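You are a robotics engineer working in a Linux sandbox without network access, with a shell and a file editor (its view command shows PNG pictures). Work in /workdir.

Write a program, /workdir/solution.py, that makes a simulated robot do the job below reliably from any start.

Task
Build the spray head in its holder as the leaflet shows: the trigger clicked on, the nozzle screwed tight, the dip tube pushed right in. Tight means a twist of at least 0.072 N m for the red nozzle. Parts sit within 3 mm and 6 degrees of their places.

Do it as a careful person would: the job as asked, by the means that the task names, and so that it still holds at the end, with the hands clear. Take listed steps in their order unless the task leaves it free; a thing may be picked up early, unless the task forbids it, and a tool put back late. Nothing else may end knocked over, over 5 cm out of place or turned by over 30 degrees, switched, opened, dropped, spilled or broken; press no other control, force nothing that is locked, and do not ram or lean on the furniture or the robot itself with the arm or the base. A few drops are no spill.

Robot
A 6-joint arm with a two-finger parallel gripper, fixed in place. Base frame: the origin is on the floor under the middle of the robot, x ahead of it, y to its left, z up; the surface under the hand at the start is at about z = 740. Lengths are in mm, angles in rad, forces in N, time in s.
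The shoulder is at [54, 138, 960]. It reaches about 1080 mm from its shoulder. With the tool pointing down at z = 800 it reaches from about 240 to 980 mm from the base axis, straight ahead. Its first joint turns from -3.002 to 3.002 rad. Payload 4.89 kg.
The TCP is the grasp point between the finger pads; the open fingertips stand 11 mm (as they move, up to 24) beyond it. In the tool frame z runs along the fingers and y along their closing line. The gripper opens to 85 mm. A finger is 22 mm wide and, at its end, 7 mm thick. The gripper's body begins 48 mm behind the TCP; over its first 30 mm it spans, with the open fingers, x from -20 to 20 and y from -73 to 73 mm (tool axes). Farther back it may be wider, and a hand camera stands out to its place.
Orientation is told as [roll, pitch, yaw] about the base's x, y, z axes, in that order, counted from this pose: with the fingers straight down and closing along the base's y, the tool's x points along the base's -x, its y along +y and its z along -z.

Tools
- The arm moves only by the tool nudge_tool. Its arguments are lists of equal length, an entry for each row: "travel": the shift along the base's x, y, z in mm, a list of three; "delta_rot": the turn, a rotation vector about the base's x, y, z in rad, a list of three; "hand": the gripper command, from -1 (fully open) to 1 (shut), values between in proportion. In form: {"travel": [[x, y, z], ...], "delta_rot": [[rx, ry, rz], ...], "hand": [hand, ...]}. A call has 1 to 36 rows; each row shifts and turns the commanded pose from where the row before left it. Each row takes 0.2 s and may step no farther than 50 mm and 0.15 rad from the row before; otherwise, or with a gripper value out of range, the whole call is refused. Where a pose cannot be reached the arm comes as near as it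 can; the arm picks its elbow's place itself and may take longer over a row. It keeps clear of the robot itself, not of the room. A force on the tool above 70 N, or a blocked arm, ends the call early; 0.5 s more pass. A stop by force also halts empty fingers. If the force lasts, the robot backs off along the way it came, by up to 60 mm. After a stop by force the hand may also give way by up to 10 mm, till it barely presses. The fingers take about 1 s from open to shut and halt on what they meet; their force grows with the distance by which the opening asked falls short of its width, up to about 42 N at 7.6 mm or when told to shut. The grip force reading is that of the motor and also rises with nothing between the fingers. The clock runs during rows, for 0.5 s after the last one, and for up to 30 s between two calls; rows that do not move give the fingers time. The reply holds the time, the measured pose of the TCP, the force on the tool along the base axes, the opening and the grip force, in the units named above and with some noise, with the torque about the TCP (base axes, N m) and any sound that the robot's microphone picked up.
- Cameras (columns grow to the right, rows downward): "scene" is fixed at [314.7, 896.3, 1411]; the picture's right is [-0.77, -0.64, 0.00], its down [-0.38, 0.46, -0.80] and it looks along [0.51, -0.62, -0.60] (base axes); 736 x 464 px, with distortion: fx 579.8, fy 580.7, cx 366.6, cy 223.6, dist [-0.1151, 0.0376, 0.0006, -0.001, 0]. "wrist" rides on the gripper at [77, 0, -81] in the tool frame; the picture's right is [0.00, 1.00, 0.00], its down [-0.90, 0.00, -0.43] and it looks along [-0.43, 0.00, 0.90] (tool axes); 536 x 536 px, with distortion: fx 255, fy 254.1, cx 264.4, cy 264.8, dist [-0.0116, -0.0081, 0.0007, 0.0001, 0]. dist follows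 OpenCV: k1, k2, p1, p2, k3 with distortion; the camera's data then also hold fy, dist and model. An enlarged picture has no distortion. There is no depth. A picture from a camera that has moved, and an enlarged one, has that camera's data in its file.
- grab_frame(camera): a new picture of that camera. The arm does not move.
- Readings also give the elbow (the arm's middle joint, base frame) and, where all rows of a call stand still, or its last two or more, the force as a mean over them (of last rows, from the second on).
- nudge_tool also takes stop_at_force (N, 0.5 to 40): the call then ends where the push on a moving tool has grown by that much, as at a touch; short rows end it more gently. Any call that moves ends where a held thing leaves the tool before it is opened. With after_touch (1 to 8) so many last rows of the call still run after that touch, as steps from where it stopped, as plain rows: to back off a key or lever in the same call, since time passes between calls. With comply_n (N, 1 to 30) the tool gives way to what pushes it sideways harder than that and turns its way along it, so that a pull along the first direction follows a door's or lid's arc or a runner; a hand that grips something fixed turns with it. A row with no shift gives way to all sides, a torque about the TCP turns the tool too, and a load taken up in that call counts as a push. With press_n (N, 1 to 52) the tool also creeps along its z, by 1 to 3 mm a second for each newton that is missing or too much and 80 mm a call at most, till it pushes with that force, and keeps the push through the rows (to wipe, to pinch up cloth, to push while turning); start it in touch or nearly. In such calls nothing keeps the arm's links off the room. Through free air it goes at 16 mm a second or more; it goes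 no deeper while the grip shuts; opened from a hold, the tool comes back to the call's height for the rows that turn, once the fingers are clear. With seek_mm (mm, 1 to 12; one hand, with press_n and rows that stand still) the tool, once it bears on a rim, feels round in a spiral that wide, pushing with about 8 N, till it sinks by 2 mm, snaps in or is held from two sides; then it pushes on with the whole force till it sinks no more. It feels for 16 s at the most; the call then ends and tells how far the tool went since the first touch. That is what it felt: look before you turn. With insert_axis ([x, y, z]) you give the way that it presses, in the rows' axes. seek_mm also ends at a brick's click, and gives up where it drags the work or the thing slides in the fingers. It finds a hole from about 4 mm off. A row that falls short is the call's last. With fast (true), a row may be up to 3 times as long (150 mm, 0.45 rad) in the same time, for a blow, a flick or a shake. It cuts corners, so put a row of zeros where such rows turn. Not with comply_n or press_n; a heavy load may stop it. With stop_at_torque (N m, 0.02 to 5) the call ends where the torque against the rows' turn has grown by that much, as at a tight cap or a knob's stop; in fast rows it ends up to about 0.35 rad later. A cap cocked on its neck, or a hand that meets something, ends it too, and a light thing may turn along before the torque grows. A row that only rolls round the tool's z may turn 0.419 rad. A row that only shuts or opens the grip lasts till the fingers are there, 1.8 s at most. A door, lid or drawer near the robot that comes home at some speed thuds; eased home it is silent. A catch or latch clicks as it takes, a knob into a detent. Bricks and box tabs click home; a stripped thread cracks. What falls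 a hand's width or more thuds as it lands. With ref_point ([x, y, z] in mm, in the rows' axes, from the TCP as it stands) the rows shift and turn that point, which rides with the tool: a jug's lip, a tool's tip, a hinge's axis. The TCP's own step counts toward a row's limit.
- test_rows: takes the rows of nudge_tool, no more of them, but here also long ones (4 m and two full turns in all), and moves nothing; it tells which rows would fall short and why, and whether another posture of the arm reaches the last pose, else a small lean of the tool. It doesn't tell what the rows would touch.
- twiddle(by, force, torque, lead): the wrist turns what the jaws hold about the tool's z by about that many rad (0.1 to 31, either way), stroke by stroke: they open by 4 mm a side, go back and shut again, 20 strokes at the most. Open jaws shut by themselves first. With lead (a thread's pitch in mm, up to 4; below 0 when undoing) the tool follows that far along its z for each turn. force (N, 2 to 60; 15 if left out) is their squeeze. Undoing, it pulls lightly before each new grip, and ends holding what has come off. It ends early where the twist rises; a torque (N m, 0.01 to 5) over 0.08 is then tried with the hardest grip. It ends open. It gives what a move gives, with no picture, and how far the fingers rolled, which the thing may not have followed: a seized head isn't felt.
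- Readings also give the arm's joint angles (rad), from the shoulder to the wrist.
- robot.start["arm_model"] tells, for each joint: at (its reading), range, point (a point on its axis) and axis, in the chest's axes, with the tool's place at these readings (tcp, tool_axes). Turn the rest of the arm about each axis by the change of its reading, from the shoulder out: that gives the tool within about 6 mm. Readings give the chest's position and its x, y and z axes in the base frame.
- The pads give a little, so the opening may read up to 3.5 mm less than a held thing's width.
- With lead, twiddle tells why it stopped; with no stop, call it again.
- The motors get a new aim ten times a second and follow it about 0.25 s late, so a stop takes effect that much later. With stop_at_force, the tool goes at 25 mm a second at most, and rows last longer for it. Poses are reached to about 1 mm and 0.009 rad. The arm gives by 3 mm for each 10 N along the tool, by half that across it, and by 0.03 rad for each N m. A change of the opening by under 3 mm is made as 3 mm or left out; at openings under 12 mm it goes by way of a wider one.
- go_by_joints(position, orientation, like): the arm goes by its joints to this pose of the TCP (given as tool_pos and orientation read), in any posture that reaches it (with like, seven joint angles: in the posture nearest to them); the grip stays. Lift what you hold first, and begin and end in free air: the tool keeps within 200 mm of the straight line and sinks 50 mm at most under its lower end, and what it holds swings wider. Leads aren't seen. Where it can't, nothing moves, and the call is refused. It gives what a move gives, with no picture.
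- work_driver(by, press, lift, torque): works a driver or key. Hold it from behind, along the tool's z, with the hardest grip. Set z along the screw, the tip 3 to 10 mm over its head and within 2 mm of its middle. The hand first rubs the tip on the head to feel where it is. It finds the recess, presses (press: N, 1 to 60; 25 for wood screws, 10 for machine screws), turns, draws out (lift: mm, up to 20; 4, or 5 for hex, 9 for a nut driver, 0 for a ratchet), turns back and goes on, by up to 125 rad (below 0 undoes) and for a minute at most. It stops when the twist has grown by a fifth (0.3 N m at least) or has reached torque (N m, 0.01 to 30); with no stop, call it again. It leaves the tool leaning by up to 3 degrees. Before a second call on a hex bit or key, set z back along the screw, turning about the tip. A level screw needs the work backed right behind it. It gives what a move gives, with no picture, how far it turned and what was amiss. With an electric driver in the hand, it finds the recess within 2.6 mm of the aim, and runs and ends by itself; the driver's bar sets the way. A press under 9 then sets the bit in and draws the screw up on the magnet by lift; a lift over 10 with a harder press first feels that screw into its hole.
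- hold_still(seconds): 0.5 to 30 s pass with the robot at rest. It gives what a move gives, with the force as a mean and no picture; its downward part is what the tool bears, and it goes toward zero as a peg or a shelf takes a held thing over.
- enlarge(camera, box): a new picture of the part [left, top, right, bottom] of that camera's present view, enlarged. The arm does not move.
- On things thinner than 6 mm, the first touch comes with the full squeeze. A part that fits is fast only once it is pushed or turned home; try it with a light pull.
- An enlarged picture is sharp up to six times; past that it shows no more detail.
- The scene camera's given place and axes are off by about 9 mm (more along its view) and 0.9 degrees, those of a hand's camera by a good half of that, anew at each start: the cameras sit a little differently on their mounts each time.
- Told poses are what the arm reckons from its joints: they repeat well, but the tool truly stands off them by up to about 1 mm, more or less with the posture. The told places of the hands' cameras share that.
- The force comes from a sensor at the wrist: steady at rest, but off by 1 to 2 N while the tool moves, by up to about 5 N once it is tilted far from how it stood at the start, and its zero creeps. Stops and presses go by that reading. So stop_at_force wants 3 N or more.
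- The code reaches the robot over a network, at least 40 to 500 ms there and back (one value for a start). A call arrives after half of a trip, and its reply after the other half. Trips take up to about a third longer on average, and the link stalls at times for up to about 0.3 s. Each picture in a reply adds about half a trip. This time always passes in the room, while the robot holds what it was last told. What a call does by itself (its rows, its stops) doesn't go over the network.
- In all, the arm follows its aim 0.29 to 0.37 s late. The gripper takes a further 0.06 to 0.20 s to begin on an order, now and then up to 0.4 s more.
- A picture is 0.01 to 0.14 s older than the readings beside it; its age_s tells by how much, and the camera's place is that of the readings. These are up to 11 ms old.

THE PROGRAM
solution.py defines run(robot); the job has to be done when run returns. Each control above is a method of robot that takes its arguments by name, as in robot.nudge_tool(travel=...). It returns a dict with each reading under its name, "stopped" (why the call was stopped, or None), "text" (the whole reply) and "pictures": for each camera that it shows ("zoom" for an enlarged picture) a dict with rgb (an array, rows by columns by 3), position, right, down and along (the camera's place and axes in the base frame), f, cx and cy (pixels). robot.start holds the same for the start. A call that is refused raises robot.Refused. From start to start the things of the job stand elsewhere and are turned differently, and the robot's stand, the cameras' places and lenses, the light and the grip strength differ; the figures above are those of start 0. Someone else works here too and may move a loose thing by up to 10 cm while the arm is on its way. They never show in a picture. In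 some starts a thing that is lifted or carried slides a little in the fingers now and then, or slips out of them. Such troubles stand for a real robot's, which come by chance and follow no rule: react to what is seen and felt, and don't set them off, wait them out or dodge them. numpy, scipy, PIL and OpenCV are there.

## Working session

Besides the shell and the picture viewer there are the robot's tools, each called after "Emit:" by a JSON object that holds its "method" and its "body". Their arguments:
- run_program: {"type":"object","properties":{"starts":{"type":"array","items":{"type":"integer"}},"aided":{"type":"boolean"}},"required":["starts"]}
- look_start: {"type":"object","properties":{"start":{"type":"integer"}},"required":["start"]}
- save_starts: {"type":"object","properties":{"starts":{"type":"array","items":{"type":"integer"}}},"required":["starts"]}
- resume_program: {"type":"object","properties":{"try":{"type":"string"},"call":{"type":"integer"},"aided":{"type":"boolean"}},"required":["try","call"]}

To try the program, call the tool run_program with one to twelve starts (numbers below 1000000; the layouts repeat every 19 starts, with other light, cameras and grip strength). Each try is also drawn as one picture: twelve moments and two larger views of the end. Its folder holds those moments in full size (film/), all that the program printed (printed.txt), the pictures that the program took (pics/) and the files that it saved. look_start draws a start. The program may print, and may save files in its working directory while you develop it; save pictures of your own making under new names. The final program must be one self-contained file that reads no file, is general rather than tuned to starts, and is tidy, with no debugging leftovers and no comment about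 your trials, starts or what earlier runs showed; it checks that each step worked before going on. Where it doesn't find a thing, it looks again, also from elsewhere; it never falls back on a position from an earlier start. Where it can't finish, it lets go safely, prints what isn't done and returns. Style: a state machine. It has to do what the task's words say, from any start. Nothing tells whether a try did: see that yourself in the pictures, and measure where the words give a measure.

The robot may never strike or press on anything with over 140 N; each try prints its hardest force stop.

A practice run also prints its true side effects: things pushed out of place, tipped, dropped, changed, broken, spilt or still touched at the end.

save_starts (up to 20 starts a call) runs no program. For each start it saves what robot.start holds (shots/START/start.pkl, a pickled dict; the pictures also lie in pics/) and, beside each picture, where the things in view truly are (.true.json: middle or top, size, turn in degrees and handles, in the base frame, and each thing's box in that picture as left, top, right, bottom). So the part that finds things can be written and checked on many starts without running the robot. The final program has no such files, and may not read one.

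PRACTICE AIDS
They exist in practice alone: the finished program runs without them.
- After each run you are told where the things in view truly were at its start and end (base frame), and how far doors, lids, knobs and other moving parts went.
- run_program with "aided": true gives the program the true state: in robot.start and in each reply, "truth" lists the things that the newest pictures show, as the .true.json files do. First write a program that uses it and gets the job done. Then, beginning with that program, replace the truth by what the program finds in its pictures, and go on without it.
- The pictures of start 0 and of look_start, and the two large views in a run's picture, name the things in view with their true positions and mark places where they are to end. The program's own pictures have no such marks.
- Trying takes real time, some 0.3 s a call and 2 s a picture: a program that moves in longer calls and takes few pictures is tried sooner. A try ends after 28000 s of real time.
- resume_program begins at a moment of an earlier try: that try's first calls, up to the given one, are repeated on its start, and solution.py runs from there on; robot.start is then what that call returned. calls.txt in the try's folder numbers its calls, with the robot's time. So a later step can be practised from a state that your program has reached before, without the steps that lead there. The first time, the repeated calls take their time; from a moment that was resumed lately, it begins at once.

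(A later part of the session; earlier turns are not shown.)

```bash
cd /workdir && cat src/f_job.py
```

```text
# ---------------------------------------------------------------- the job

# seat: the part's final pose on its base. Counted out along the seat's z, it stands free of the base at clear,
# has entered it at entered and is set on at loose. mouth: the piece of the base that it is lined up with.
Step = namedtuple("Step", "part base seat clear entered loose mouth")
CYLINDER_MOUTH, BARREL_MOUTH = (CYLINDER_TOP[:3, 3], 15), (BARREL_TOP[:3, 3], 14)
BODY_SEAT = shift(-77.2, 0, 25.2)
STEPS = [
    Step("body", "holder", BODY_SEAT, 10, 2, 0, None),
    Step("spring", "body", shift(24, 0, 20), 24, 21, 17.8, CYLINDER_MOUTH),
    Step("piston", "body", shift(24, 0, 33.6), 10.4, 6, 0, CYLINDER_MOUTH),
    Step("trigger", "body", shift(11.5, 0, 46.4), 25.6, 6, 1.2, BARREL_MOUTH),
    Step("pin", "body", shift(0, 0, 57.7), 14.3, 7, 0, BARREL_MOUTH),
    Step("nozzle", "body", shift(0, 0, 60), 18, 7.2, 4.7, BARREL_MOUTH),
    Step("tube", "holder", BODY_SEAT @ COLLAR @ shift(0, 0, 8), 27, 7.5, 5, None),
]
CAMERA_SIDES = {"trigger": (-1, 0, 0), "tube": (0, 0, 1)}  # in the part's frame: from where the camera sees most
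SIDESTEPS = [(0, 0), (0, -0.7), (0, 0.7), (1, 0), (-1, 0), (0, -1.4), (0, 1.4), (1.8, 0.4), (-1.8, -0.4)]
BODY_SIDESTEPS = [(0.4, 0), (1.2, 0), (-0.4, 0), (2, 0), (-1.2, 0), (0.8, 1), (0.8, -1), (-0.4, 1), (-0.4, -1)]
STANDPOINTS = [((0, 0), (70, 95), (70, -95)), ((20, 25), (120, 40), (20, -70))]  # of the camera: back, left
OPEN = 85.0
NOZZLE_TORQUE = 0.12
POOR = -2  # the merit of a hold that is only taken for want of any other
MOST_DETOURS = 14  # setbacks and changes of grip, for each part


class Job:
    """The state machine: each state is a method that returns the next one."""

    def __init__(self, robot):
        self.arm = Arm(robot)
        self.world = World(board_in_scene(robot.start["pictures"]["scene"]).pose)
        self.built = []
        self.held = None                # the part's pose in the hand's frame
        self.slack = 0                  # how far off that may be, once the part has slid
        self.hold = self.place = None   # where the part is gripped, and where it is let go
        self.for_seat = False           # whether that place is its seat
        self.fastened = False           # whether its click, twist or push has been felt
        self.holder_known = False
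        self.detours = self.surveys = 0

    def run(self):
        state = self.calibrate
        state = getattr(self, 'resumed', state)  #DBG
        while state:
            dstate(self, state)  #DBG
            try:
                state = state()
            except (Setback, self.arm.robot.Refused, ValueError, LookupError, cv2.error) as setback:
                dtrace(setback)  #DBG
                last_resorts = {self.give_up: self.set_free, self.set_free: None}
                state = last_resorts.get(state, self.after_setback(setback, self.recover))

    def after_setback(self, what, state):
        """The state to go on with, unless too much has gone wrong."""
        print(f"setback: {what}")
        dbg(f"setback: {what}")  #DBG
        self.detours += 1
        return state if self.detours <= MOST_DETOURS else self.give_up

    @property
    def step(self):
        return STEPS[len(self.built)] if len(self.built) < len(STEPS) else None

    @property
    def seat(self):
        return self.world.poses[self.step.base] @ self.step.seat

    @property
    def from_seat(self):
        """Where the held part is, counted from its seat; z runs out of the seat."""
        middle = SHAPES[self.step.part].middle
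        return apply(inv(self.seat) @ self.arm.pose @ self.held, middle) - middle

    @property
    def fastening(self):
        """The state that makes the part fast, or None if it only lies in its seat."""
        return {"trigger": self.click_trigger, "nozzle": self.screw_nozzle, "tube": self.push_tube}.get(self.step.part)

    @property
    def loose_things(self):
        return [name for name in KINDS if name not in self.built and (self.held is None or name != self.step.part)]

    @property
    def gripping(self):
        return self.held is not None and self.arm.width > 1.2

    @property
    def width_as_planned(self):
        return -3.8 < self.arm.width - self.hold.grasp.width < 2

    def over_seat(self, out, dx=0.0, dy=0.0):
        """The hand pose that holds the part this far out from its seat."""
        return self.seat @ shift(dx, dy, out) @ self.place.pose @ inv(self.held)

    # ---- moving and looking

    def boxes(self, opened):
        """The room that the hand takes up to an opening, or else with the part that it holds."""
        if self.held is None:
            return hand_boxes(self.arm.width, max(opened, self.arm.width))
        corners = apply(self.held, SHAPES[self.step.part].corners)
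        corners[:, 1] = abs(corners[:, 1])
        part = np.c_[corners.min(0) * (1, 0, 1) - self.slack * np.array((1, 0, 1)), corners.max(0) + self.slack]
        return np.r_[hand_boxes(self.arm.width, self.arm.width), [part.ravel()]]

    def travel(self, goal):
        if self.held is not None and not self.gripping:
            raise Setback("the part has left the fingers")
        self.arm.move(*Space(self.world).route(self.arm.aim, goal, self.boxes(0)))

    def look_at(self, point, radius, height, back=0, left=0):
        self.travel(Space(self.world).viewpoint(point, height, back, left, self.boxes(OPEN)))
        if self.held is None and self.arm.width < OPEN - 3:
            self.arm.set_grip(OPEN)
        return self.arm.look(point, radius)

    def shot(self, view, name, focus=None):
        """A picture and a thing's shape, with the other things marked as standing in the way."""
        world, view = self.world, copy(view)
        point = world.middle(name) if name in world.poses else self.arm.pose[:3, 3]
        near = [other for other in KINDS if other in world.poses and norm(world.middle(other) - point) < 150]
        view.focus = focus
        view.blockers = view.blockers + [(SHAPES[other], world.poses[other]) for other in near if other != name]
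        if self.held is not None and name != self.step.part:
            view.blockers.append((SHAPES[self.step.part], view.hand @ self.held))
        return view, SHAPES[name]

    def study(self, name):
        """Looks at a thing from three sides, and updates its pose and those of its close neighbours."""
        world, shape, point = self.world, SHAPES[name], self.world.middle(name)
        pose, standpoints = world.poses[name], STANDPOINTS[self.detours // 2 % 2]
        for first in standpoints:
            wides = [self.look_at(point, shape.radius + 100, 250, *first)]
            world.put(name, pose)
            world.recheck(wides[0], name)
            if name in world.poses:
                break
        else:
            world.mirages.append((name, point))
            raise Setback(f"the {name} is not where it was")
        neighbours = [other for other in self.loose_things if other in world.poses and other not in (name, "holder")]
        for other in neighbours:
            if wides[0].shows(wides[0].project(world.middle(other))):
                world.recheck(wides[0], other)
        point, radius = world.middle(name), shape.radius + 8
        close = [other for other in neighbours
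                 if other in world.poses and name != "holder" and world.distance(name, other) < 40]
        views = [self.arm.look(point, radius)]
        for back, left in [standpoint for standpoint in standpoints if standpoint != first]:
            views.append(self.look_at(point, radius, 220, back, left))
            wides += [self.arm.look(point, shape.radius + 80)] if close else []
        fit = world.examine(name, [self.shot(view, name)[0] for view in views], point)
        dbg('study', name, close, fit.support, pp(fit.pose), 'middle', apply(fit.pose, shape.middle), tr(name))  #DBG
        dov(name, [self.shot(view, name)[0] for view in views], [(shape, fit.pose)])  #DBG
        if fit.support < 0.5:
            world.mirages.append((name, point))
            world.forget(name)
            raise Setback(f"what looked like the {name} is something else")
        world.put(name, fit.pose)
        for other in close:
            fit = world.settle(other, wides, world.poses[other])
            if fit.support - world.unlikeliness(other, fit.pose) > 0.6:
                world.put(other, fit.pose)

    def confirm(self, view, name, focus=None):
        """Corrects a thing's place on its level from one close picture; it must not have moved far."""
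        pose = self.world.poses[name]
        if focus and len(self.shot(view, name, focus)[0].edges(SHAPES[name], pose, 450)[0]) < 40:
            focus = None
        turns = focus is None and not (KINDS[name].is_round and abs(pose[2, 2]) > 0.7)
        fit = locate([self.shot(view, name, focus)], pose, (2, 2, 0, 0, 0, 0.02 * turns))
        dbg('confirm', name, focus is not None, round(fit.support, 2), (fit.pose - pose)[:3, 3], rotvec(fit.pose @ inv(pose))[2])  #DBG
        dov('confirm' + name, [self.shot(view, name, focus)[0]], [(SHAPES[name], fit.pose)])  #DBG
        if fit.support < 0.45:
            raise Setback(f"the {name} has moved")
        self.world.put(name, fit.pose)

    def check_in_hand(self):
        """Measures how the part sits between the pads: as it was gripped, or slid and tipped."""
        name, shape = self.step.part, SHAPES[self.step.part]
        views = [self.arm.look(apply(self.arm.pose @ self.held, middle), radius + 12)
                 for middle, radius in shape.ends or [(shape.middle, shape.radius)]]
        shots = [(self.shot(view, name)[0].in_frame(view.hand), shape) for view in views]
        firm = locate(shots, self.held, (2, 0.3, 0, 0.01, 0, 0.004))
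        slid = locate(shots, firm.pose, (1, 0.3, 5, 0.01, 0.15, 0.004))
        for fit in (firm, slid):  #DBG
            dbg('in hand', name, round(fit.support, 2), apply(fit.pose, shape.middle) - apply(self.held, shape.middle), rotvec(fit.pose @ inv(self.held)))  #DBG
        fit = slid if slid.support > firm.support + 1.5 / shape.radius else firm  # a small part's depth is unsure
        dov('hand' + name, [s[0] for s in shots], [(shape, fit.pose)])  #DBG
        if fit.support < 0.45 or not self.width_as_planned:
            self.slack = 10 + shape.radius * (1 / 3 if self.width_as_planned else 0.8)
            raise Setback(f"the {name} is not held as planned")
        self.held = fit.pose

    def line_up(self, wanted, measure):
        """Brings the hand to the pose that wanted() gives, which each call of measure() makes more exact."""
        for _ in range(3):
            before = wanted()
            measure()
            dbg('line up', (wanted() - before)[:3, 3], rotvec(wanted() @ inv(before)))  #DBG
            self.arm.move(wanted())
            if norm((wanted() - before)[:3, 3]) < 1.2:
                break

    def let_go(self, pose):
        """Opens the fingers round a part that now rests at this pose, and draws them clear of it."""
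        name, arm = self.step.part, self.arm
        arm.set_grip(self.place.opening)
        self.held, self.slack = None, 0
        self.world.put(name, pose)
        if arm.feel(-arm.aim[:3, 2] * Space(self.world).standoff(arm.aim, self.place.opening), 4) > 2:
            raise Setback(f"the fingers caught on the {name}")

    def draw_out(self):
        """Takes the held part off its seat, if it is on it, along the way in."""
        step, arm = self.step, self.arm
        if step.base in self.world.poses and norm(self.from_seat[:2]) < 6 and -10 < self.from_seat[2] < step.clear + 2:
            if step.part == "nozzle" and self.from_seat[2] < step.loose - 1:
                arm.screw(-20, 3 * NOZZLE_TORQUE)
                arm.set_grip(0)
            if arm.feel(self.seat[:3, 2] * max(step.clear + 3 - self.from_seat[2], 1), 2) > 2:
                raise Setback(f"the {step.part} is stuck")

    def retreat(self):
        """Lifts the hand clear of everything, with the part if it still has it."""
        arm = self.arm
        if self.gripping:
            self.draw_out()
        elif self.held is not None:
            name, point = self.step.part, apply(arm.pose @ self.held, SHAPES[self.step.part].middle)
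            self.world.put(name, self.world.standing(name, KINDS[name].stances[0], point))
            self.held, self.slack = None, 0
        elif arm.pose[2, 3] < BOARD_Z + 120:
            arm.feel(-arm.aim[:3, 2] * 25, 4)
        rise = np.clip(BOARD_Z + 160 - arm.pose[2, 3], 2, 15 if self.slack else 80)
        too_far = max(posture(raised(arm.aim, rise)).stretch - 805, 0)
        arm.feel(UP * rise + too_far * unit((SHOULDER - arm.aim[:3, 3]) * (1, 1, 0)), 4)

    def resting_place(self):
        """The best place to put the held part down: where it was taken from, if the hand is still over that."""
        name, space = self.step.part, Space(self.world)
        if self.slack and norm((self.arm.pose @ self.held - self.hold.pose)[:2, 3]) < 8:
            return self.hold
        for stance in KINDS[name].stances:
            places = [place for pose in space.resting_poses(name, stance, self.arm.pose[:3, 3])
                      for place in space.releases(name, pose, self.hold.grasp)]
            if places:
                return max(places, key=lambda place: place.merit)
        raise Setback(f"there is no place to put the {name} down")

    def seat_places(self, space, grasps):
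        """The holds at the seat that these grasps allow. Their poses are counted from the seat."""
        name, lifted = self.step.part, raised(self.seat @ shift(0, 0, self.step.loose), 1.5)
        poses = [pose for pose in likenesses(name, lifted) if pose[:3, 2] @ lifted[:3, 2] > 0.9]
        places = space.holds(poses, [grasp for grasp in grasps if grasp.fits], 1.0)
        places = [place for place in places if place.grasp.hand[:3, 0] @ CAMERA_SIDES.get(name, 0 * UP) >= 0] or places
        return [place._replace(pose=inv(lifted) @ place.pose) for place in places]

    # ---- states

    def calibrate(self):
        """Finds where the camera truly sits on the hand, from pictures of the pads."""
        shots = []
        for width in (70, 30):
            self.arm.set_grip(width)
            view = self.arm.look(apply(self.arm.pose, (5, 0, 5)), width / 2 + 22)
            view = view.in_frame(view.hand)
            view.blockers = []
            shots.append((view, pads(self.arm.width)))
        rough = search(shots, np.eye(4), (14, 12, 16, 0, 0, 0), 4)
        fit = refine(shots, rough, (10, 10, 10, 0.03, 0.03, 0.03), (9, 7, 5, 3, 2.5, 2.5))
        dbg('calibration', fit.support)  #DBG
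        if fit.support < 0.7:
            raise Setback("the pads do not show clearly")
        self.arm.mount = inv(fit.pose) @ self.arm.mount
        return self.survey

    def survey(self):
        """Looks over the whole workplace for the things that are missing, each time from other places."""
        world = self.world
        radius = 150 + 20 * min(self.surveys, 2)
        height, back, left = [(320, 30, 0), (300, 90, 60), (340, 0, -60)][self.surveys % 3]
        self.surveys += 1
        tiles = [(-100, -240), (-100, 0), (-100, 240), (90, 240), (90, 0), (90, -240)]
        views = [self.look_at(apply(world.poses["board"], (x, y, 0)), radius, height, back, left) for x, y in tiles]
        world.learn_fixtures(views)
        world.scan(views, [name for name in self.loose_things if name not in world.poses])
        dbg('survey', {n: world.middle(n).round() for n in world.poses})  #DBG
        for name in ("holder", self.step.part):
            if name in self.loose_things and name not in world.poses:
                raise Setback(f"the {name} is not to be seen")
        return self.find

    def find(self):
        if not self.step:
            return self.finish
        names = ["holder"] * (not self.holder_known) + [self.step.part] * (self.held is None)
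        if any(name not in self.world.poses for name in names):
            return self.survey
        for name in names:
            self.study(name)
            self.holder_known = True
        return self.plan if self.held is None else self.replan

    def plan(self):
        """Chooses a grasp with which the part can be built in, or else a place where it can be gripped anew."""
        name = self.step.part
        space, poses = Space(self.world, name), likenesses(name, self.world.poses[name])
        places = self.seat_places(space, GRASPS[name])
        pairs = [(hold, place) for place in places for hold in space.holds(poses, [place.grasp]) if hold.merit > POOR]
        self.for_seat = bool(pairs)
        if not pairs:
            holds = [hold for hold in space.holds(poses, GRASPS[name]) if hold.merit > POOR]
            if not holds and self.detours < MOST_DETOURS / 2 and space.shove(name):
                return self.shove
            holds = holds or space.holds(poses, GRASPS[name], 0.2)
            pairs = space.regrasps(name, holds, [place.grasp for place in places])
        if not pairs:
            raise Setback(f"there is no room to grip the {name}")
        self.hold, self.place = max(pairs, key=lambda pair: pair[0].merit + pair[1].merit)
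        dbg('plan', self.for_seat, [g is self.hold.grasp for g in GRASPS[name]].index(True), self.hold.merit, self.hold.opening, pp(self.hold.pose @ self.hold.grasp.hand), self.place.merit, pp(self.place.pose @ self.place.grasp.hand))  #DBG
        return self.pick

    def replan(self):
        """With the part in the hand after a setback: tries its seat once more, or else puts it down."""
        places = self.seat_places(Space(self.world), [self.hold.grasp]) if self.for_seat and not self.slack else []
        self.for_seat = False
        self.place = places[0] if places else self.resting_place()
        return self.carry if places else self.put_down

    def shove(self):
        """Pushes a part that lies too close to something else out into the open."""
        name, arm = self.step.part, self.arm
        first, last = Space(self.world, name).shove(name)
        standoff = Space(self.world).standoff(first, 0)
        dbg('shove', pp(first), pp(last))  #DBG
        self.detours += 1
        arm.set_grip(0)
        self.travel(backed(first, standoff))
        if arm.feel(-UP * standoff, 3) > 1.5:
            raise Setback(f"the fingers met something on the way down to the {name}")
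        arm.follow(between(arm.aim, last, 2.5), stop_at_force=12)
        self.world.put(name, shift(*0.5 * (last - first)[:3, 3]) @ self.world.poses[name])
        arm.feel(UP * (standoff + 10), 4)
        return self.find

    def pick(self):
        name, arm, world, hold = self.step.part, self.arm, self.world, self.hold
        world.put(name, hold.pose)
        space, hand, wide = Space(world), hold.pose @ hold.grasp.hand, hold.opening + 10
        lift = max(1.4 - space.over_ground(hand, hand_boxes(hold.grasp.width, hold.opening)), 0)
        standoff = space.standoff(hand, wide)

        def ready():
            return backed(raised(world.poses[name] @ hold.grasp.hand, lift), standoff)

        arm.set_grip(wide)
        self.travel(ready())
        self.line_up(ready, lambda: self.confirm(arm.look(world.middle(name), SHAPES[name].radius + 8), name))
        arm.set_grip(hold.opening)
        short = arm.feel(hand[:3, 2] * standoff, 3)
        if short > 2.5:
            world.snags.append(hand)
            raise Setback(f"the fingers met something on the way down to the {name}")
        arm.set_grip(0)
        dbg('gripped', arm.width, 'of', hold.grasp.width, 'short', short, 'standoff', standoff, arm.force, arm.reading['ft_torque'])  #DBG
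        if not self.width_as_planned:
            world.snags.append(hand)
            arm.set_grip(hold.opening)
            raise Setback(f"the {name} is not between the fingers")
        self.held, self.fastened = inv(backed(ready(), short - standoff)) @ world.poses[name], False
        world.forget(name)
        self.draw_out()
        if arm.feel(UP * 25, 5) > 2:
            raise Setback(f"the {name} is caught on something")
        return self.carry if self.for_seat else self.put_down

    def put_down(self):
        """Rests the part on the board, to be gripped anew."""
        arm, hand = self.arm, self.place.pose @ inv(self.held)
        self.detours += 1
        if self.place is not self.hold:
            self.travel(raised(hand, 12 + SHAPES[self.step.part].radius / 4 + self.slack))
        if not arm.feel(-UP * max((arm.aim - hand)[2, 3] - 7, 1), 3):
            arm.feel(-UP * (20 + self.slack), 1)
        dbg('put down', (arm.pose @ self.held - self.place.pose)[:3, 3])  #DBG
        self.let_go(self.place.pose)
        return self.find if self.detours <= MOST_DETOURS else self.give_up

    def carry(self):
        """Brings the part over its seat and lines it up there."""
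        step, arm = self.step, self.arm
        lift, radius = {"body": (5, 45), "trigger": (5, 45), "tube": (40, 130)}.get(step.part, (5, 30))

        def ready():
            return raised(self.over_seat(step.clear + 3), lift)

        def measure():
            self.check_in_hand()
            self.confirm(arm.look(apply(self.seat, (0, 0, step.clear)), radius), step.base, step.mouth)

        self.check_in_hand()
        self.travel(raised(ready(), 25))
        if arm.feel(-UP * 25, 3) > 1.5:
            raise Setback(f"the {step.part} met something above its seat")
        self.line_up(ready, measure)
        return self.lay_tube if step.part == "tube" else self.insert

    def lay_tube(self):
        """Lowers the tube into the guide's slot. Where it lands on the funnel, it is tried a little to the side."""
        arm, holder, out = self.arm, self.world.poses["holder"], 19  # the tip is under the trigger by then
        if arm.feel(-UP * 28, 3) > 1.5:
            raise Setback("the tube met something above the guide")
        for aside in (0, 0.8, -0.8, 1.6, -1.6, 2.4, -2.4):
            self.world.put("holder", holder @ shift(0, aside, 0))
            arm.move(raised(self.over_seat(out), 12))
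            short = arm.feel(-UP * 12)
            dbg('lay', aside, short, arm.force)  #DBG
            if short < 1.2:
                return self.insert
            arm.move(raised(self.over_seat(out), 12))
        raise Setback("the tube does not go into the guide")

    def insert(self):
        """Eases the part in. Where it lands on a rim, it is lifted off and tried a little to the side."""
        step, arm, way = self.step, self.arm, -self.seat[:3, 2]
        out, arm.clicks = self.from_seat[2], 0
        for dx, dy in BODY_SIDESTEPS if step.part == "body" else SIDESTEPS:
            arm.move(self.over_seat(out, dx, dy))
            arm.feel(way * (out - step.loose + 2.5 * (step.part != "spring")), 1)
            dbg('insert', dx, dy, 0, 'out', self.from_seat[2], arm.force)  #DBG
            if not self.gripping:
                raise Setback("the part has left the fingers")
            if self.from_seat[2] < step.entered:
                return self.fastening or self.release
            out = step.clear + 3
            arm.move(self.over_seat(out, dx, dy), step=4)
            self.check_in_hand()
        raise Setback(f"the {step.part} does not go in")

    def click_trigger(self):
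        if not self.arm.clicks:
            self.arm.press(-self.seat[:3, 2], 32, 5)
        self.fastened = self.arm.clicks > 0
        return self.release

    def screw_nozzle(self):
        self.fastened = self.arm.screw(25, NOZZLE_TORQUE) or self.arm.screw(15, NOZZLE_TORQUE)
        return self.release

    def push_tube(self):
        """Pushes the tube to the bottom of its socket, with less force than would slide the holder."""
        self.fastened = self.arm.press(-self.seat[:3, 2], 7, 10)
        return self.release

    def release(self):
        self.let_go(self.seat)
        return self.inspect

    def inspect(self):
        """Makes sure by pictures that the part sits in its place. If it sits badly, it is fitted anew."""
        step, world = self.step, self.world
        name, shape = step.part, SHAPES[step.part]
        world.put(name, self.seat)
        for standpoints in STANDPOINTS:
            views = [self.look_at(world.middle(name), shape.radius + 12, 230, back, left) for back, left in standpoints]
            base = locate([self.shot(view, step.base) for view in views], world.poses[step.base], (2, 2, 0, 0, 0, 0.02))
            dbg('base', base.support, (base.pose - world.poses[step.base])[:3, 3], rotvec(base.pose @ inv(world.poses[step.base]))[2])  #DBG
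            if base.support > 0.5:
                world.put(step.base, base.pose)
            shots, home = [self.shot(view, name) for view in views], self.seat
            fit = locate(shots, home, (2.5, 2.5, 2.5, 0.03, 0.03, 0.03), 20)
            offset = inv(home) @ fit.pose
            across, along = np.split(apply(offset, shape.middle) - shape.middle, [2])
            dbg('AFTER', name, fit.support, world.presence(shots, name, fit.pose), across, along, np.arccos(offset[2, 2]), self.fastened, tr(name), tr('body'))  #DBG
            dov('after' + name, [s[0] for s in shots], [(shape, fit.pose)])  #DBG
            if ((self.fastened or not self.fastening) and world.presence(shots, name, fit.pose) > 0.42
                    and norm(across) < 3 and norm(along) < 2.2 and offset[2, 2] > np.cos(0.1)):
                world.mount(name, step.base, fit.pose)
                self.built.append(name)
                self.detours = 0
                return self.find
        fits = [locate(shots, home @ shift(0, 0, out), (4, 4, 4, 0.2, 0.2, 0.1)) for out in (3, 8, 13)]
        fit = max([fit] + fits, key=lambda fit: world.presence(shots, name, fit.pose))
        if world.presence(shots, name, fit.pose) > 0.42:
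            world.put(name, fit.pose)
            return self.after_setback(f"the {name} is not home", self.plan)
        world.put(name, world.standing(name, KINDS[name].stances[0], world.middle(name)))
        self.holder_known = False
        return self.after_setback(f"the {name} is not in its place", self.find)

    def finish(self):
        """A last look at the whole head."""
        views = [self.look_at(self.world.middle("body"), 70, 260, 70, left) for left in (95, -95)]
        amiss = []
        for name in ("body", "trigger", "nozzle"):
            shots = [self.shot(view, name) for view in views]
            fit = locate(shots, self.world.poses[name], (2, 2, 1, 0, 0, 0.02))
            dbg('FINAL', name, fit.support, self.world.presence(shots, name, fit.pose), tr(name))  #DBG
            if self.world.presence(shots, name, fit.pose) < 0.42:
                amiss.append(name)
        dbg('FINAL', tr('holder'), tr('tube'))  #DBG
        print("not done, out of place: " + ", ".join(amiss) if amiss else "done: the spray head is built")

    def recover(self):
        """Gets the hand into free air.

        A part that has slid in the fingers is put down first. One that was lost over its seat may have fallen into it.
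        """
        step = self.step
        over_seat = self.held is not None and step.base in self.world.poses and norm(self.from_seat[:2]) < 15
        if self.gripping:
            self.holder_known = False
            if not self.slack:
                self.check_in_hand()
        self.retreat()
        if self.slack:
            return self.replan
        if over_seat and self.held is None:
            return self.inspect
        return self.find if self.surveys else self.calibrate

    def give_up(self):
        print("not done: " + (", ".join(step.part for step in STEPS[len(self.built):]) or "the last check"))
        self.retreat()
        if self.held is not None:
            self.place = self.resting_place()
            self.put_down()
            self.retreat()

    def set_free(self):
        """The last resort: lowers what the hand holds until it rests, lets go and moves clear."""
        if self.gripping:
            self.arm.feel(-UP * (self.arm.pose[2, 3] - TABLE_Z), 3)
            self.arm.set_grip(self.hold.opening)
        self.arm.feel(UP * 80, 4)
```

```bash
cd /workdir && head -60 runs/030_start96/debug.txt | cut -c1-260; echo ...; awk -F'[][]' '$2>=120 && $2<=330' runs/030_start96/debug.txt | cut -c1-240 | head -220
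```

```text
[0] STATE calibrate body t=0 cpu=5
[4] calibration 0.911
[4] STATE survey body t=4 cpu=8
[17]   scan holder ['0.90+0.85@[589. 300.]', '0.89+0.48@[588. 300.]', '0.59+0.41@[606. 277.]', '0.57+0.29@[610. 268.]', '0.41+0.16@[480. 413.]'] TRUE [586.0, 299.0, 772.0] yaw 125.0 tilt 0
[17]   scan body ['0.87+0.89@[743. 482.]', '0.68+0.60@[761. 476.]', '0.63+0.47@[732. 484.]', '0.40+0.47@[740. 459.]', '0.37+0.47@[746. 486.]'] TRUE [741.0, 481.0, 785.0] yaw 73.0 tilt 0
[17]   scan trigger ['0.83+0.96@[574. 469.]', '0.82+0.97@[574. 469.]', '0.68+0.78@[574. 470.]', '0.65+0.42@[575. 467.]', '0.64+0.69@[579. 468.]'] TRUE [572.0, 468.0, 757.0] yaw -12.0 tilt 21
[17]   scan tube ['0.77+0.85@[544.  64.]', '0.76+0.87@[544.  64.]', '0.71+0.71@[545.  59.]', '0.70+0.73@[545.  59.]', '0.69+0.91@[542.  62.]'] TRUE [539.0, 62.0, 762.0] yaw 46.0 tilt 5
[17]   scan nozzle ['0.84+0.88@[745.   1.]', '0.83+0.77@[745.   2.]', '0.74+0.63@[747.   2.]', '0.74+0.52@[746.   3.]', '0.72+0.59@[746.   2.]'] TRUE [743.0, 1.0, 760.0] yaw -143.0 tilt 0
[17]   scan piston ['0.91+0.91@[744. 186.]', '0.89+1.00@[743. 187.]', '0.70+0.57@[745. 186.]', '0.68+0.49@[741. 188.]'] TRUE [742.0, 185.0, 761.0] yaw -160.0 tilt 0
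[17]   scan pin ['0.61+0.90@[674.  77.]', '0.60+0.94@[674.  77.]', '0.49+0.49@[680.  79.]', '0.49+0.54@[680.  79.]'] TRUE [672.0, 77.0, 759.0] yaw -151.0 tilt 0
[17]   scan spring ['0.90+0.85@[638.  -9.]', '0.80+0.75@[642.  -9.]', '0.80+0.78@[640.  -9.]', '0.65+0.86@[639.  -6.]', '0.65+0.88@[638.  -6.]'] TRUE [636.0, -9.0, 756.0] yaw 131.0 tilt 0
[17] survey {'board': array([622., 271., 759.]), 'leaflet': array([911., 235., 873.]), 'holder': array([589., 300., 772.]), 'body': array([743., 482., 785.]), 'trigger': array([574., 469., 756.]), 'tube': array([544.,  64., 749.]), 'nozzle': array([745.,   1.,
[17] STATE find body t=26 cpu=49
[19]   scan body [] TRUE [741.0, 481.0, 785.0] yaw 73.0 tilt 0
[24] study holder [] 0.899 [588.16 299.73 748.7 ] x->125.2 z[ 0. -0.  1.] middle [588.16 299.73 771.6 ] TRUE [586.0, 299.0, 772.0] yaw 125.0 tilt 0
[24] EXCEPTION Traceback (most recent call last):
  File "solution.py", line 1302, in run
    state = state()
  File "solution.py", line 1556, in find
    self.study(name)
    ~~~~~~~~~~^^^^^^
  File "solution.py", line 1385, in study
    world, shape, point = self.world, SHAPES[name], self.world.middle(name)
                                                    ~~~~~~~~~~~~~~~~~^^^^^^
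  File "solution.py", line 633, in middle
    return apply(self.poses[name], SHAPES[name].middle)
                 ~~~~~~~~~~^^^^^^
KeyError: 'body'

[24] setback: 'body'
[24] STATE recover body t=68 cpu=56
[25] STATE find body t=75 cpu=56
[25] STATE survey body t=75 cpu=56
[37]   scan body ['0.78+0.57@[763. 477.]', '0.75+0.84@[743. 482.]', '0.57+0.46@[729. 483.]', '0.40+0.36@[728. 457.]', '0.35+0.47@[737. 460.]'] TRUE [741.0, 481.0, 785.0] yaw 73.0 tilt 0
[37] survey {'board': array([622., 271., 759.]), 'leaflet': array([912., 235., 873.]), 'holder': array([588., 300., 772.]), 'trigger': array([574., 469., 756.]), 'tube': array([544.,  64., 749.]), 'nozzle': array([745.,   1., 760.]), 'piston': array([743., 187
[37] STATE find body t=91 cpu=66
[44]   examine ['0.40(0.85/1.0/-1)', '-0.48(0.41/1.0/-5)', '0.39(0.84/1.0/-1)', '0.40(0.85/1.0/-1)']
[44] study body [] 0.848 [735.33 458.05 748.7 ] x->72.9 z[-0. -0.  1.] middle [742.68 481.95 784.7 ] TRUE [741.0, 481.0, 785.0] yaw 73.0 tilt 0
[44] STATE plan body t=110 cpu=71
[44] plan True 10 6.578 33 [734.45 455.18 792.24] x->-107.1 z[ 0.  0. -1.] 5.992 [-3.    0.   43.54] x->180.0 z[ 0. -0. -1.]
[44] STATE pick body t=110 cpu=71
[47] confirm body False 0.84 [-1.14  0.17 -0.  ] -0.0
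[47] line up [-1.14  0.17 -0.  ] [ 0. -0. -0.]
[51] gripped 23.9 of 24 short 0.0 standoff 63 [-0.1 -0.6  0.4] [0.08, -0.02, 0.0]
[52] STATE carry body t=131 cpu=72
[53] in hand body 0.87 [0.66 0.03 0.  ] [-0. -0. -0.]
[53] in hand body 0.91 [0.13 0.08 0.45] [-0.    0.   -0.01]
[56] in hand body 0.9 [ 0.    0.02 -0.  ] [-0. -0. -0.]
[56] in hand body 0.89 [ 0.13 -0.01 -0.23] [-0. -0.  0.]
[57] confirm holder False 0.68 [-1.59  0.35 -0.  ] 0.0
[57] line up [-1.6   0.35 -0.  ] [ 0. -0. -0.]
[59] in hand body 0.9 [-0.   -0.01 -0.  ] [-0. -0.  0.]
[59] in hand body 0.87 [ 0.26 -0.03 -0.31] [-0. -0.  0.]
[60] confirm holder False 0.73 [-0.08  0.1  -0.  ] -0.001
[60] line up [-0.1   0.08  0.  ] [ 0. -0.  0.]
[61] STATE insert body t=142 cpu=73
[64] insert 0.4 0 0 out -1.242 [0.  0.  0.7]
[64] STATE release body t=150 cpu=73
[66] STATE inspect body t=156 cpu=73
[73] base 0.818 [ 1.78 -0.32 -0.  ] 0.002
...
[121] in hand spring 0.76 [-0.11  0.4   0.  ] [ 0.01 -0.   -0.  ]
[121] in hand spring 0.67 [-0.8   0.31  3.03] [ 0.01 -0.02 -0.  ]
[122] confirm body True 0.84 [-0.31 -1.24 -0.  ] 0.0
[122] line up [-0.77 -1.59 -0.  ] [ 0.01 -0.   -0.  ]
[124] in hand spring 0.57 [1.54 0.11 0.  ] [0. 0. 0.]
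[124] in hand spring 0.74 [ 2.98  0.03 -3.72] [ 0.01  0.02 -0.  ]
[125] confirm body True 0.86 [-0.17  0.05 -0.  ] 0.0
[125] line up [ 0.82 -1.15  0.  ] [ 0. -0.  0.]
[127] in hand spring 0.55 [ 0.76 -0.41 -0.  ] [ 0.01 -0.   -0.  ]
[127] in hand spring 0.73 [ 1.94 -0.01 -4.5 ] [ 0.01  0.   -0.01]
[128] confirm body True 0.86 [ 0.13  0.26 -0.  ] 0.0
[128] line up [ 1.52 -1.08 -4.49] [ 0.01 -0.01 -0.01]
[129] STATE insert spring t=263 cpu=91
[131]   stopped: stopped in row 15: the force on the tool changed by as much as was asked; the commanded pose now lies on the row's line, as far along as the tool got
[133] insert 0 0 0 out 22.264 [-0.3 -0.8  0.1]
[135] in hand spring 0.75 [ 0.03 -0.07  0.  ] [ 0.01  0.   -0.  ]
[135] in hand spring 0.75 [ 0.22 -0.07 -0.27] [ 0.01 -0.   -0.  ]
[137]   stopped: stopped in row 5: the force on the tool changed by as much as was asked; the commanded pose now lies on the row's line, as far along as the tool got
[139] insert 0 -0.7 0 out 27.157 [-0.4 -1.2  2.3]
[141] in hand spring 0.78 [-0.04  0.05 -0.  ] [-0.    0.   -0.01]
[141] in hand spring 0.78 [ 0.08  0.02 -0.13] [ 0.01  0.01 -0.01]
[143]   stopped: stopped in row 9: the force on the tool changed by as much as was asked; the commanded pose now lies on the row's line, as far along as the tool got
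[145] insert 0 0.7 0 out 22.377 [ 0.1 -0.3  0.9]
[147] in hand spring 0.73 [ 0.04 -0.02  0.  ] [-0. -0. -0.]
[147] in hand spring 0.71 [ 0.27 -0.01 -0.3 ] [ 0. -0.  0.]
[149]   stopped: stopped in row 10: the force on the tool changed by as much as was asked; the commanded pose now lies on the row's line, as far along as the tool got
[151] insert 1 0 0 out 22.37 [-0.1 -0.6  0.4]
[153] in hand spring 0.74 [-0.04  0.03 -0.  ] [-0.01  0.   -0.  ]
[153] in hand spring 0.81 [ 0.28  0.03 -0.38] [ 0.    0.01 -0.01]
[155]   stopped: stopped in row 5: the force on the tool changed by as much as was asked; the commanded pose now lies on the row's line, as far along as the tool got
[157]   stopped: stopped in row 6: the force on the tool changed by as much as was asked; the commanded pose now lies on the row's line, as far along as the tool got
[159]   stopped: stopped in row 5: the force on the tool changed by as much as was asked; the commanded pose now lies on the row's line, as far along as the tool got
[161] insert -1 0 0 out 22.461 [-0.8 -0.2  2.2]
[163] in hand spring 0.73 [ 0.05 -0.03 -0.  ] [ 0.01 -0.   -0.  ]
[163] in hand spring 0.73 [ 0.61  0.03 -0.7 ] [ 0.    0.01 -0.  ]
[165]   stopped: stopped in row 8: the force on the tool changed by as much as was asked; the commanded pose now lies on the row's line, as far along as the tool got
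[167] insert 0 -1.4 0 out 22.562 [-1.4 -0.7  1.8]
[169] in hand spring 0.75 [-0.05 -0.01 -0.  ] [ 0.01  0.   -0.  ]
[169] in hand spring 0.62 [-0.77  0.13  2.26] [ 0.01 -0.1  -0.  ]
[171]   stopped: stopped in row 10: the force on the tool changed by as much as was asked; the commanded pose now lies on the row's line, as far along as the tool got
[173] insert 0 1.4 0 out 22.185 [ 0.1 -0.3  0.6]
[175] in hand spring 0.69 [ 0.05  0.03 -0.  ] [-0. -0.  0.]
[175] in hand spring 0.72 [ 0.44  0.04 -0.49] [0. 0. 0.]
[177]   stopped: stopped in row 10: the force on the tool changed by as much as was asked; the commanded pose now lies on the row's line, as far along as the tool got
[179] insert 1.8 0.4 0 out 22.181 [ 0.1 -0.6  0.5]
[181] in hand spring 0.75 [-0.04 -0.02 -0.  ] [ 0.01 -0.    0.  ]
[181] in hand spring 0.74 [ 0.36 -0.01 -0.54] [ 0.01 -0.    0.  ]
[183]   stopped: stopped in row 5: the force on the tool changed by as much as was asked; the commanded pose now lies on the row's line, as far along as the tool got
[185]   stopped: stopped in row 6: the force on the tool changed by as much as was asked; the commanded pose now lies on the row's line, as far along as the tool got
[187]   stopped: stopped in row 4: the force on the tool changed by as much as was asked; the commanded pose now lies on the row's line, as far along as the tool got
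[189]   stopped: stopped in row 4: the force on the tool changed by as much as was asked; the commanded pose now lies on the row's line, as far along as the tool got
[191] insert -1.8 -0.4 0 out 22.484 [-2.5  0.5  1.2]
[193] in hand spring 0.7 [ 0.04 -0.03 -0.  ] [ 0. -0.  0.]
[193] in hand spring 0.74 [ 0.11 -0.03 -0.01] [-0.01  0.03  0.  ]
[193] setback: the spring does not go in
[193] STATE recover spring t=345 cpu=96
[194] in hand spring 0.71 [-0.05  0.03 -0.  ] [-0.  0. -0.]
[194] in hand spring 0.74 [ 0.45  0.02 -0.67] [ 0. -0.  0.]
[195] STATE find spring t=351 cpu=97
[202] study holder [] 0.818 [588.72 299.86 748.7 ] x->125.1 z[ 0. -0.  1.] middle [588.72 299.86 771.6 ] TRUE [587.0, 299.0, 772.0] yaw 125.0 tilt 0
[202] STATE replan spring t=362 cpu=105
[202] STATE carry spring t=362 cpu=105
[203] in hand spring 0.74 [0.35 0.35 0.  ] [0.01 0.   0.  ]
[203] in hand spring 0.66 [0.71 0.33 0.1 ] [ 0.02 -0.11  0.  ]
[206] in hand spring 0.68 [-0.24 -0.29 -0.  ] [ 0.01 -0.    0.  ]
[206] in hand spring 0.68 [0.35 0.14 0.17] [ 0.02 -0.11  0.  ]
[207] confirm body True 0.84 [ 0.19 -1.31 -0.  ] -0.0
[207] line up [ 0.08 -1.07  0.  ] [ 0.01 -0.01  0.  ]
[208] STATE insert spring t=379 cpu=108
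[210]   stopped: stopped in row 14: the force on the tool changed by as much as was asked; the commanded pose now lies on the row's line, as far along as the tool got
[212] insert 0 0 0 out 22.704 [-0.9  0.   0. ]
[214] in hand spring 0.69 [-0.02 -0.06 -0.  ] [-0.01 -0.   -0.  ]
[214] in hand spring 0.7 [ 0.64 -0.12 -0.95] [-0.01 -0.02 -0.  ]
[216]   stopped: stopped in row 9: the force on the tool changed by as much as was asked; the commanded pose now lies on the row's line, as far along as the tool got
[218] insert 0 -0.7 0 out 22.991 [-0.5 -0.9  0.4]
[220] in hand spring 0.64 [ 0.03  0.09 -0.  ] [-0. -0.  0.]
[220] in hand spring 0.72 [ 0.51 -0.1  -0.76] [-0.01 -0.03  0.  ]
[222]   stopped: stopped in row 9: the force on the tool changed by as much as was asked; the commanded pose now lies on the row's line, as far along as the tool got
[224]   stopped: stopped in row 4: the force on the tool changed by as much as was asked; the commanded pose now lies on the row's line, as far along as the tool got
[226] insert 0 0.7 0 out 22.695 [ 0.1 -0.3  0.2]
[228] in hand spring 0.68 [-0.03 -0.07 -0.  ] [ 0.  0. -0.]
[228] in hand spring 0.73 [ 0.85 -0.16 -1.26] [-0.   -0.02  0.  ]
[230]   stopped: stopped in row 10: the force on the tool changed by as much as was asked; the commanded pose now lies on the row's line, as far along as the tool got
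[232] insert 1 0 0 out 22.387 [ 0.1 -0.5  0.2]
[234] in hand spring 0.72 [-0.01 -0.02 -0.  ] [-0. -0.  0.]
[234] in hand spring 0.72 [ 0.94 -0.13 -1.35] [ 0.   -0.02  0.01]
[236]   stopped: stopped in row 5: the force on the tool changed by as much as was asked; the commanded pose now lies on the row's line, as far along as the tool got
[238]   stopped: stopped in row 5: the force on the tool changed by as much as was asked; the commanded pose now lies on the row's line, as far along as the tool got
[240]   stopped: stopped in row 6: the force on the tool changed by as much as was asked; the commanded pose now lies on the row's line, as far along as the tool got
[242]   stopped: stopped in row 4: the force on the tool changed by as much as was asked; the commanded pose now lies on the row's line, as far along as the tool got
[244]   stopped: stopped in row 5: the force on the tool changed by as much as was asked; the commanded pose now lies on the row's line, as far along as the tool got
[245] insert -1 0 0 out 22.484 [-0.6  0.   2.3]
[247] in hand spring 0.68 [ 0.01 -0.   -0.  ] [ 0.01 -0.    0.  ]
[247] in hand spring 0.71 [ 0.6  -0.08 -0.87] [ 0.01 -0.02  0.01]
[249]   stopped: stopped in row 9: the force on the tool changed by as much as was asked; the commanded pose now lies on the row's line, as far along as the tool got
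[251] insert 0 -1.4 0 out 22.797 [-3.   0.6  1.6]
[253] in hand spring 0.72 [-0.   -0.02 -0.  ] [-0.   -0.    0.01]
[253] in hand spring 0.72 [ 0.83 -0.16 -1.21] [-0.   -0.03  0.01]
[255]   stopped: stopped in row 9: the force on the tool changed by as much as was asked; the commanded pose now lies on the row's line, as far along as the tool got
[257] insert 0 1.4 0 out 22.504 [-0.1 -0.3  0.5]
[259] in hand spring 0.71 [-0.01 -0.07 -0.  ] [ 0.01  0.   -0.  ]
[259] in hand spring 0.71 [ 0.58 -0.05 -0.84] [ 0.   -0.02 -0.01]
[261]   stopped: stopped in row 9: the force on the tool changed by as much as was asked; the commanded pose now lies on the row's line, as far along as the tool got
[263] insert 1.8 0.4 0 out 22.699 [ 0.  -0.7  0.3]
[265] in hand spring 0.7 [ 0.01  0.04 -0.  ] [-0. -0.  0.]
[265] in hand spring 0.75 [ 0.51 -0.03 -0.75] [-0.01 -0.02  0.01]
[267]   stopped: stopped in row 6: the force on the tool changed by as much as was asked; the commanded pose now lies on the row's line, as far along as the tool got
[269]   stopped: stopped in row 4: the force on the tool changed by as much as was asked; the commanded pose now lies on the row's line, as far along as the tool got
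[271]   stopped: stopped in row 4: the force on the tool changed by as much as was asked; the commanded pose now lies on the row's line, as far along as the tool got
[273] insert -1.8 -0.4 0 out 25.608 [-2.2  1.3  1.6]
[275] in hand spring 0.72 [-0.   -0.04 -0.  ] [ 0.  0. -0.]
[275] in hand spring 0.66 [ 0.03 -0.07 -0.12] [-0.01 -0.02 -0.  ]
[275] setback: the spring does not go in
[275] STATE recover spring t=468 cpu=115
[276] in hand spring 0.69 [-0.   -0.01 -0.  ] [0.01 0.   0.  ]
[276] in hand spring 0.66 [-0.27  0.29  1.55] [-0.  -0.1 -0. ]
[277] STATE find spring t=474 cpu=115
[284] study holder [] 0.845 [589.33 299.86 748.7 ] x->125.1 z[ 0. -0.  1.] middle [589.33 299.86 771.6 ] TRUE [587.0, 299.0, 772.0] yaw 125.0 tilt 0
[284] STATE replan spring t=485 cpu=122
[284] STATE put_down spring t=485 cpu=122
[287]   stopped: stopped in row 8: the force on the tool changed by as much as was asked; the commanded pose now lies on the row's line, as far along as the tool got
[289] put down [0.57 0.01 3.8 ]
[291] STATE find spring t=502 cpu=123
[299]   examine ['0.32(0.75/1.0/-1)', '0.27(0.72/-1.0/-2)', '0.33(0.76/1.0/-1)', '0.32(0.75/1.0/-1)']
[299] study spring [] 0.757 [685.6 313.3 748.7] x->24.7 z[-0. -0.  1.] middle [685.6 313.3 755.5] TRUE [683.0, 312.0, 756.0] yaw -121.0 tilt 0
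[299] STATE plan spring t=513 cpu=131
[299] plan True 0 6.979 20.2 [685.6  313.3  780.15] x->-166.9 z[ 0.  0. -1.] 2.409 [-0.   -0.   31.45] x->13.3 z[ 0.  0. -1.]
[299] STATE pick spring t=513 cpu=132
[302] confirm spring False 0.74 [-0.19 -0.16 -0.  ] 0.0
[302] line up [-0.19 -0.16 -0.  ] [-0.  0.  0.]
[306] gripped 12.1 of 11.2 short 0.0 standoff 15 [-0.2 -0.3 -0.2] [0.03, -0.02, 0.0]
[307] STATE carry spring t=534 cpu=132
[308] in hand spring 0.68 [ 0.85 -0.08 -0.  ] [ 0.01  0.   -0.  ]
[308] in hand spring 0.64 [ 1.54  0.24 -1.05] [ 0.01  0.03 -0.  ]
[311] in hand spring 0.71 [-0.69 -0.06  0.  ] [ 0. -0. -0.]
[311] in hand spring 0.6 [-1.85 -0.23  4.1 ] [-0.   -0.07 -0.01]
[312] confirm body True 0.89 [ 0.1  -1.83 -0.  ] 0.0
[312] line up [-0.41 -1.37 -0.  ] [ 0. -0. -0.]
[314] in hand spring 0.76 [-0.05  0.12  0.  ] [-0.01  0.    0.  ]
[314] in hand spring 0.62 [-1.21 -0.06  4.  ] [-0.01 -0.08  0.  ]
[315] confirm body True 0.89 [-0.05  0.39 -0.  ] 0.0
[315] line up [-0.    0.51  0.  ] [-0.01  0.01  0.  ]
[316] STATE insert spring t=548 cpu=136
[318] insert 0 0 0 out 18.066 [-0.4 -0.7  0.2]
[318] STATE release spring t=553 cpu=136
[320] STATE inspect spring t=557 cpu=136
[327] base 0.629 [0.46 0.73 0.  ] 0.004
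[327] AFTER spring 0.697 0.602 [1.73 0.86] [1.1] 0.051 False TRUE [618.0, 256.0, 800.0] yaw 179.0 tilt 0 TRUE [618.0, 256.0, 809.0] yaw 125.0 tilt 0
[327] STATE find piston t=567 cpu=140
```

```bash
cd /workdir && awk -F'[][]' '$2>=73 && $2<=129' runs/030_start96/debug.txt | cut -c1-240; ls runs/030_start96 | head -80; ls runs/030_start96/pics | head -5
```

```text
[73] base 0.818 [ 1.78 -0.32 -0.  ] 0.002
[73] AFTER body 0.831 0.744 [ 0.26 -0.42] [-1.51] 0.008 False TRUE [617.0, 257.0, 809.0] yaw 125.0 tilt 0 TRUE [617.0, 257.0, 809.0] yaw 125.0 tilt 0
[73] STATE find spring t=167 cpu=75
[80]   examine ['0.30(0.70/1.0/-1)', '0.24(0.73/-1.0/-2)', '0.30(0.70/1.0/-1)', '-0.28(0.59/-0.0/-4)']
[80] study spring [] 0.704 [638.54  -8.9  748.7 ] x->11.3 z[-0. -0.  1.] middle [638.54  -8.9  755.5 ] TRUE [636.0, -9.0, 756.0] yaw 131.0 tilt 0
[80] STATE plan spring t=177 cpu=79
[80] plan False 2 4.132 20.2 [637.81 -16.36 780.15] x->84.5 z[ 0.  0. -1.] 11.425 [599.48  53.89 780.15] x->165.0 z[ 0. -0. -1.]
[80] STATE pick spring t=177 cpu=82
[83] confirm spring False 0.7 [-1.81 -1.12  0.  ] -0.0
[83] line up [-1.81 -1.12 -0.  ] [ 0.  0. -0.]
[85] confirm spring False 0.7 [-0.06  0.01 -0.  ] -0.0
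[85] line up [-0.06  0.01 -0.  ] [ 0.  0. -0.]
[89] gripped 12.1 of 11.2 short 0.0 standoff 15 [-0.8 -0.2  0.2] [0.03, -0.11, 0.01]
[90] STATE put_down spring t=201 cpu=82
[93]   stopped: stopped in row 12: the force on the tool changed by as much as was asked; the commanded pose now lies on the row's line, as far along as the tool got
[95] put down [-0.11  0.11 -0.67]
[97] STATE find spring t=216 cpu=82
[107]   examine ['0.24(0.72/1.0/-2)', '0.24(0.73/-1.0/-2)', '0.31(0.74/1.0/0)', '0.27(0.75/1.0/-2)']
[107] study spring ['tube'] 0.738 [593.29  56.97 748.7 ] x->-24.1 z[-0. -0.  1.] middle [593.29  56.97 755.5 ] TRUE [591.0, 56.0, 756.0] yaw -149.0 tilt 0
[107] STATE plan spring t=227 cpu=88
[107] plan True 0 6.951 20.2 [593.29  56.97 780.15] x->166.0 z[ 0.  0. -1.] 2.41 [-0.   -0.   31.45] x->13.3 z[ 0.  0. -1.]
[107] STATE pick spring t=227 cpu=89
[110] confirm spring False 0.69 [-1.73  0.31 -0.  ] 0.0
[110] line up [-1.73  0.31 -0.  ] [-0. -0.  0.]
[112] confirm spring False 0.71 [ 0.46  0.07 -0.  ] -0.0
[112] line up [ 0.46  0.07 -0.  ] [-0. -0. -0.]
[116] gripped 12.1 of 11.2 short 0.0 standoff 15 [-0.3 -0.4  0.2] [0.06, -0.05, 0.01]
[117] STATE carry spring t=248 cpu=89
[118] in hand spring 0.66 [-1.16 -0.42  0.  ] [-0. -0. -0.]
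[118] in hand spring 0.69 [-1.82 -0.05  0.  ] [-0.01 -0.14  0.  ]
[121] in hand spring 0.76 [-0.11  0.4   0.  ] [ 0.01 -0.   -0.  ]
[121] in hand spring 0.67 [-0.8   0.31  3.03] [ 0.01 -0.02 -0.  ]
[122] confirm body True 0.84 [-0.31 -1.24 -0.  ] 0.0
[122] line up [-0.77 -1.59 -0.  ] [ 0.01 -0.   -0.  ]
[124] in hand spring 0.57 [1.54 0.11 0.  ] [0. 0. 0.]
[124] in hand spring 0.74 [ 2.98  0.03 -3.72] [ 0.01  0.02 -0.  ]
[125] confirm body True 0.86 [-0.17  0.05 -0.  ] 0.0
[125] line up [ 0.82 -1.15  0.  ] [ 0. -0.  0.]
[127] in hand spring 0.55 [ 0.76 -0.41 -0.  ] [ 0.01 -0.   -0.  ]
[127] in hand spring 0.73 [ 1.94 -0.01 -4.5 ] [ 0.01  0.   -0.01]
[128] confirm body True 0.86 [ 0.13  0.26 -0.  ] 0.0
[128] line up [ 1.52 -1.08 -4.49] [ 0.01 -0.01 -0.01]
[129] STATE insert spring t=263 cpu=91
calls.txt
debug.txt
film
film.png
log.pkl
ov001_24_holder.jpg
ov002_44_body.jpg
ov003_47_confirmbody.jpg
ov004_53_handbody.jpg
ov005_56_handbody.jpg
ov006_57_confirmholder.jpg
ov007_59_handbody.jpg
ov008_60_confirmholder.jpg
ov009_73_afterbody.jpg
ov010_80_spring.jpg
ov011_83_confirmspring.jpg
ov012_85_confirmspring.jpg
ov013_107_spring.jpg
ov014_110_confirmspring.jpg
ov015_112_confirmspring.jpg
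ov016_118_handspring.jpg
ov017_121_handspring.jpg
ov018_122_confirmbody.jpg
ov019_124_handspring.jpg
ov020_125_confirmbody.jpg
ov021_127_handspring.jpg
ov022_128_confirmbody.jpg
ov023_135_handspring.jpg
ov024_141_handspring.jpg
ov025_147_handspring.jpg
ov026_153_handspring.jpg
ov027_163_handspring.jpg
ov028_169_handspring.jpg
ov029_175_handspring.jpg
ov030_181_handspring.jpg
ov031_193_handspring.jpg
ov032_194_handspring.jpg
ov033_202_holder.jpg
ov034_203_handspring.jpg
ov035_206_handspring.jpg
ov036_207_confirmbody.jpg
ov037_214_handspring.jpg
ov038_220_handspring.jpg
ov039_228_handspring.jpg
ov040_234_handspring.jpg
ov041_247_handspring.jpg
ov042_253_handspring.jpg
ov043_259_handspring.jpg
ov044_265_handspring.jpg
ov045_275_handspring.jpg
ov046_276_handspring.jpg
ov047_284_holder.jpg
ov048_299_spring.jpg
ov049_302_confirmspring.jpg
ov050_308_handspring.jpg
ov051_311_handspring.jpg
ov052_312_confirmbody.jpg
ov053_314_handspring.jpg
ov054_315_confirmbody.jpg
ov055_327_afterspring.jpg
ov056_334_piston.jpg
ov057_337_confirmpiston.jpg
ov058_343_handpiston.jpg
ov059_346_handpiston.jpg
ov060_347_confirmbody.jpg
ov061_361_afterpiston.jpg
ov062_368_trigger.jpg
ov063_371_confirmtrigger.jpg
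ov064_377_handtrigger.jpg
ov065_380_handtrigger.jpg
ov066_381_confirmbody.jpg
ov067_388_handtrigger.jpg
ov068_394_handtrigger.jpg
ov069_414_aftertrigger.jpg
ov070_421_pin.jpg
ov071_424_confirmpin.jpg
ov072_430_handpin.jpg
ov073_433_handpin.jpg
ov074_434_confirmbody.jpg
ov075_447_afterpin.jpg
000_scene.json
000_scene.png
000_wrist.json
000_wrist.png
002_zoom.json
```

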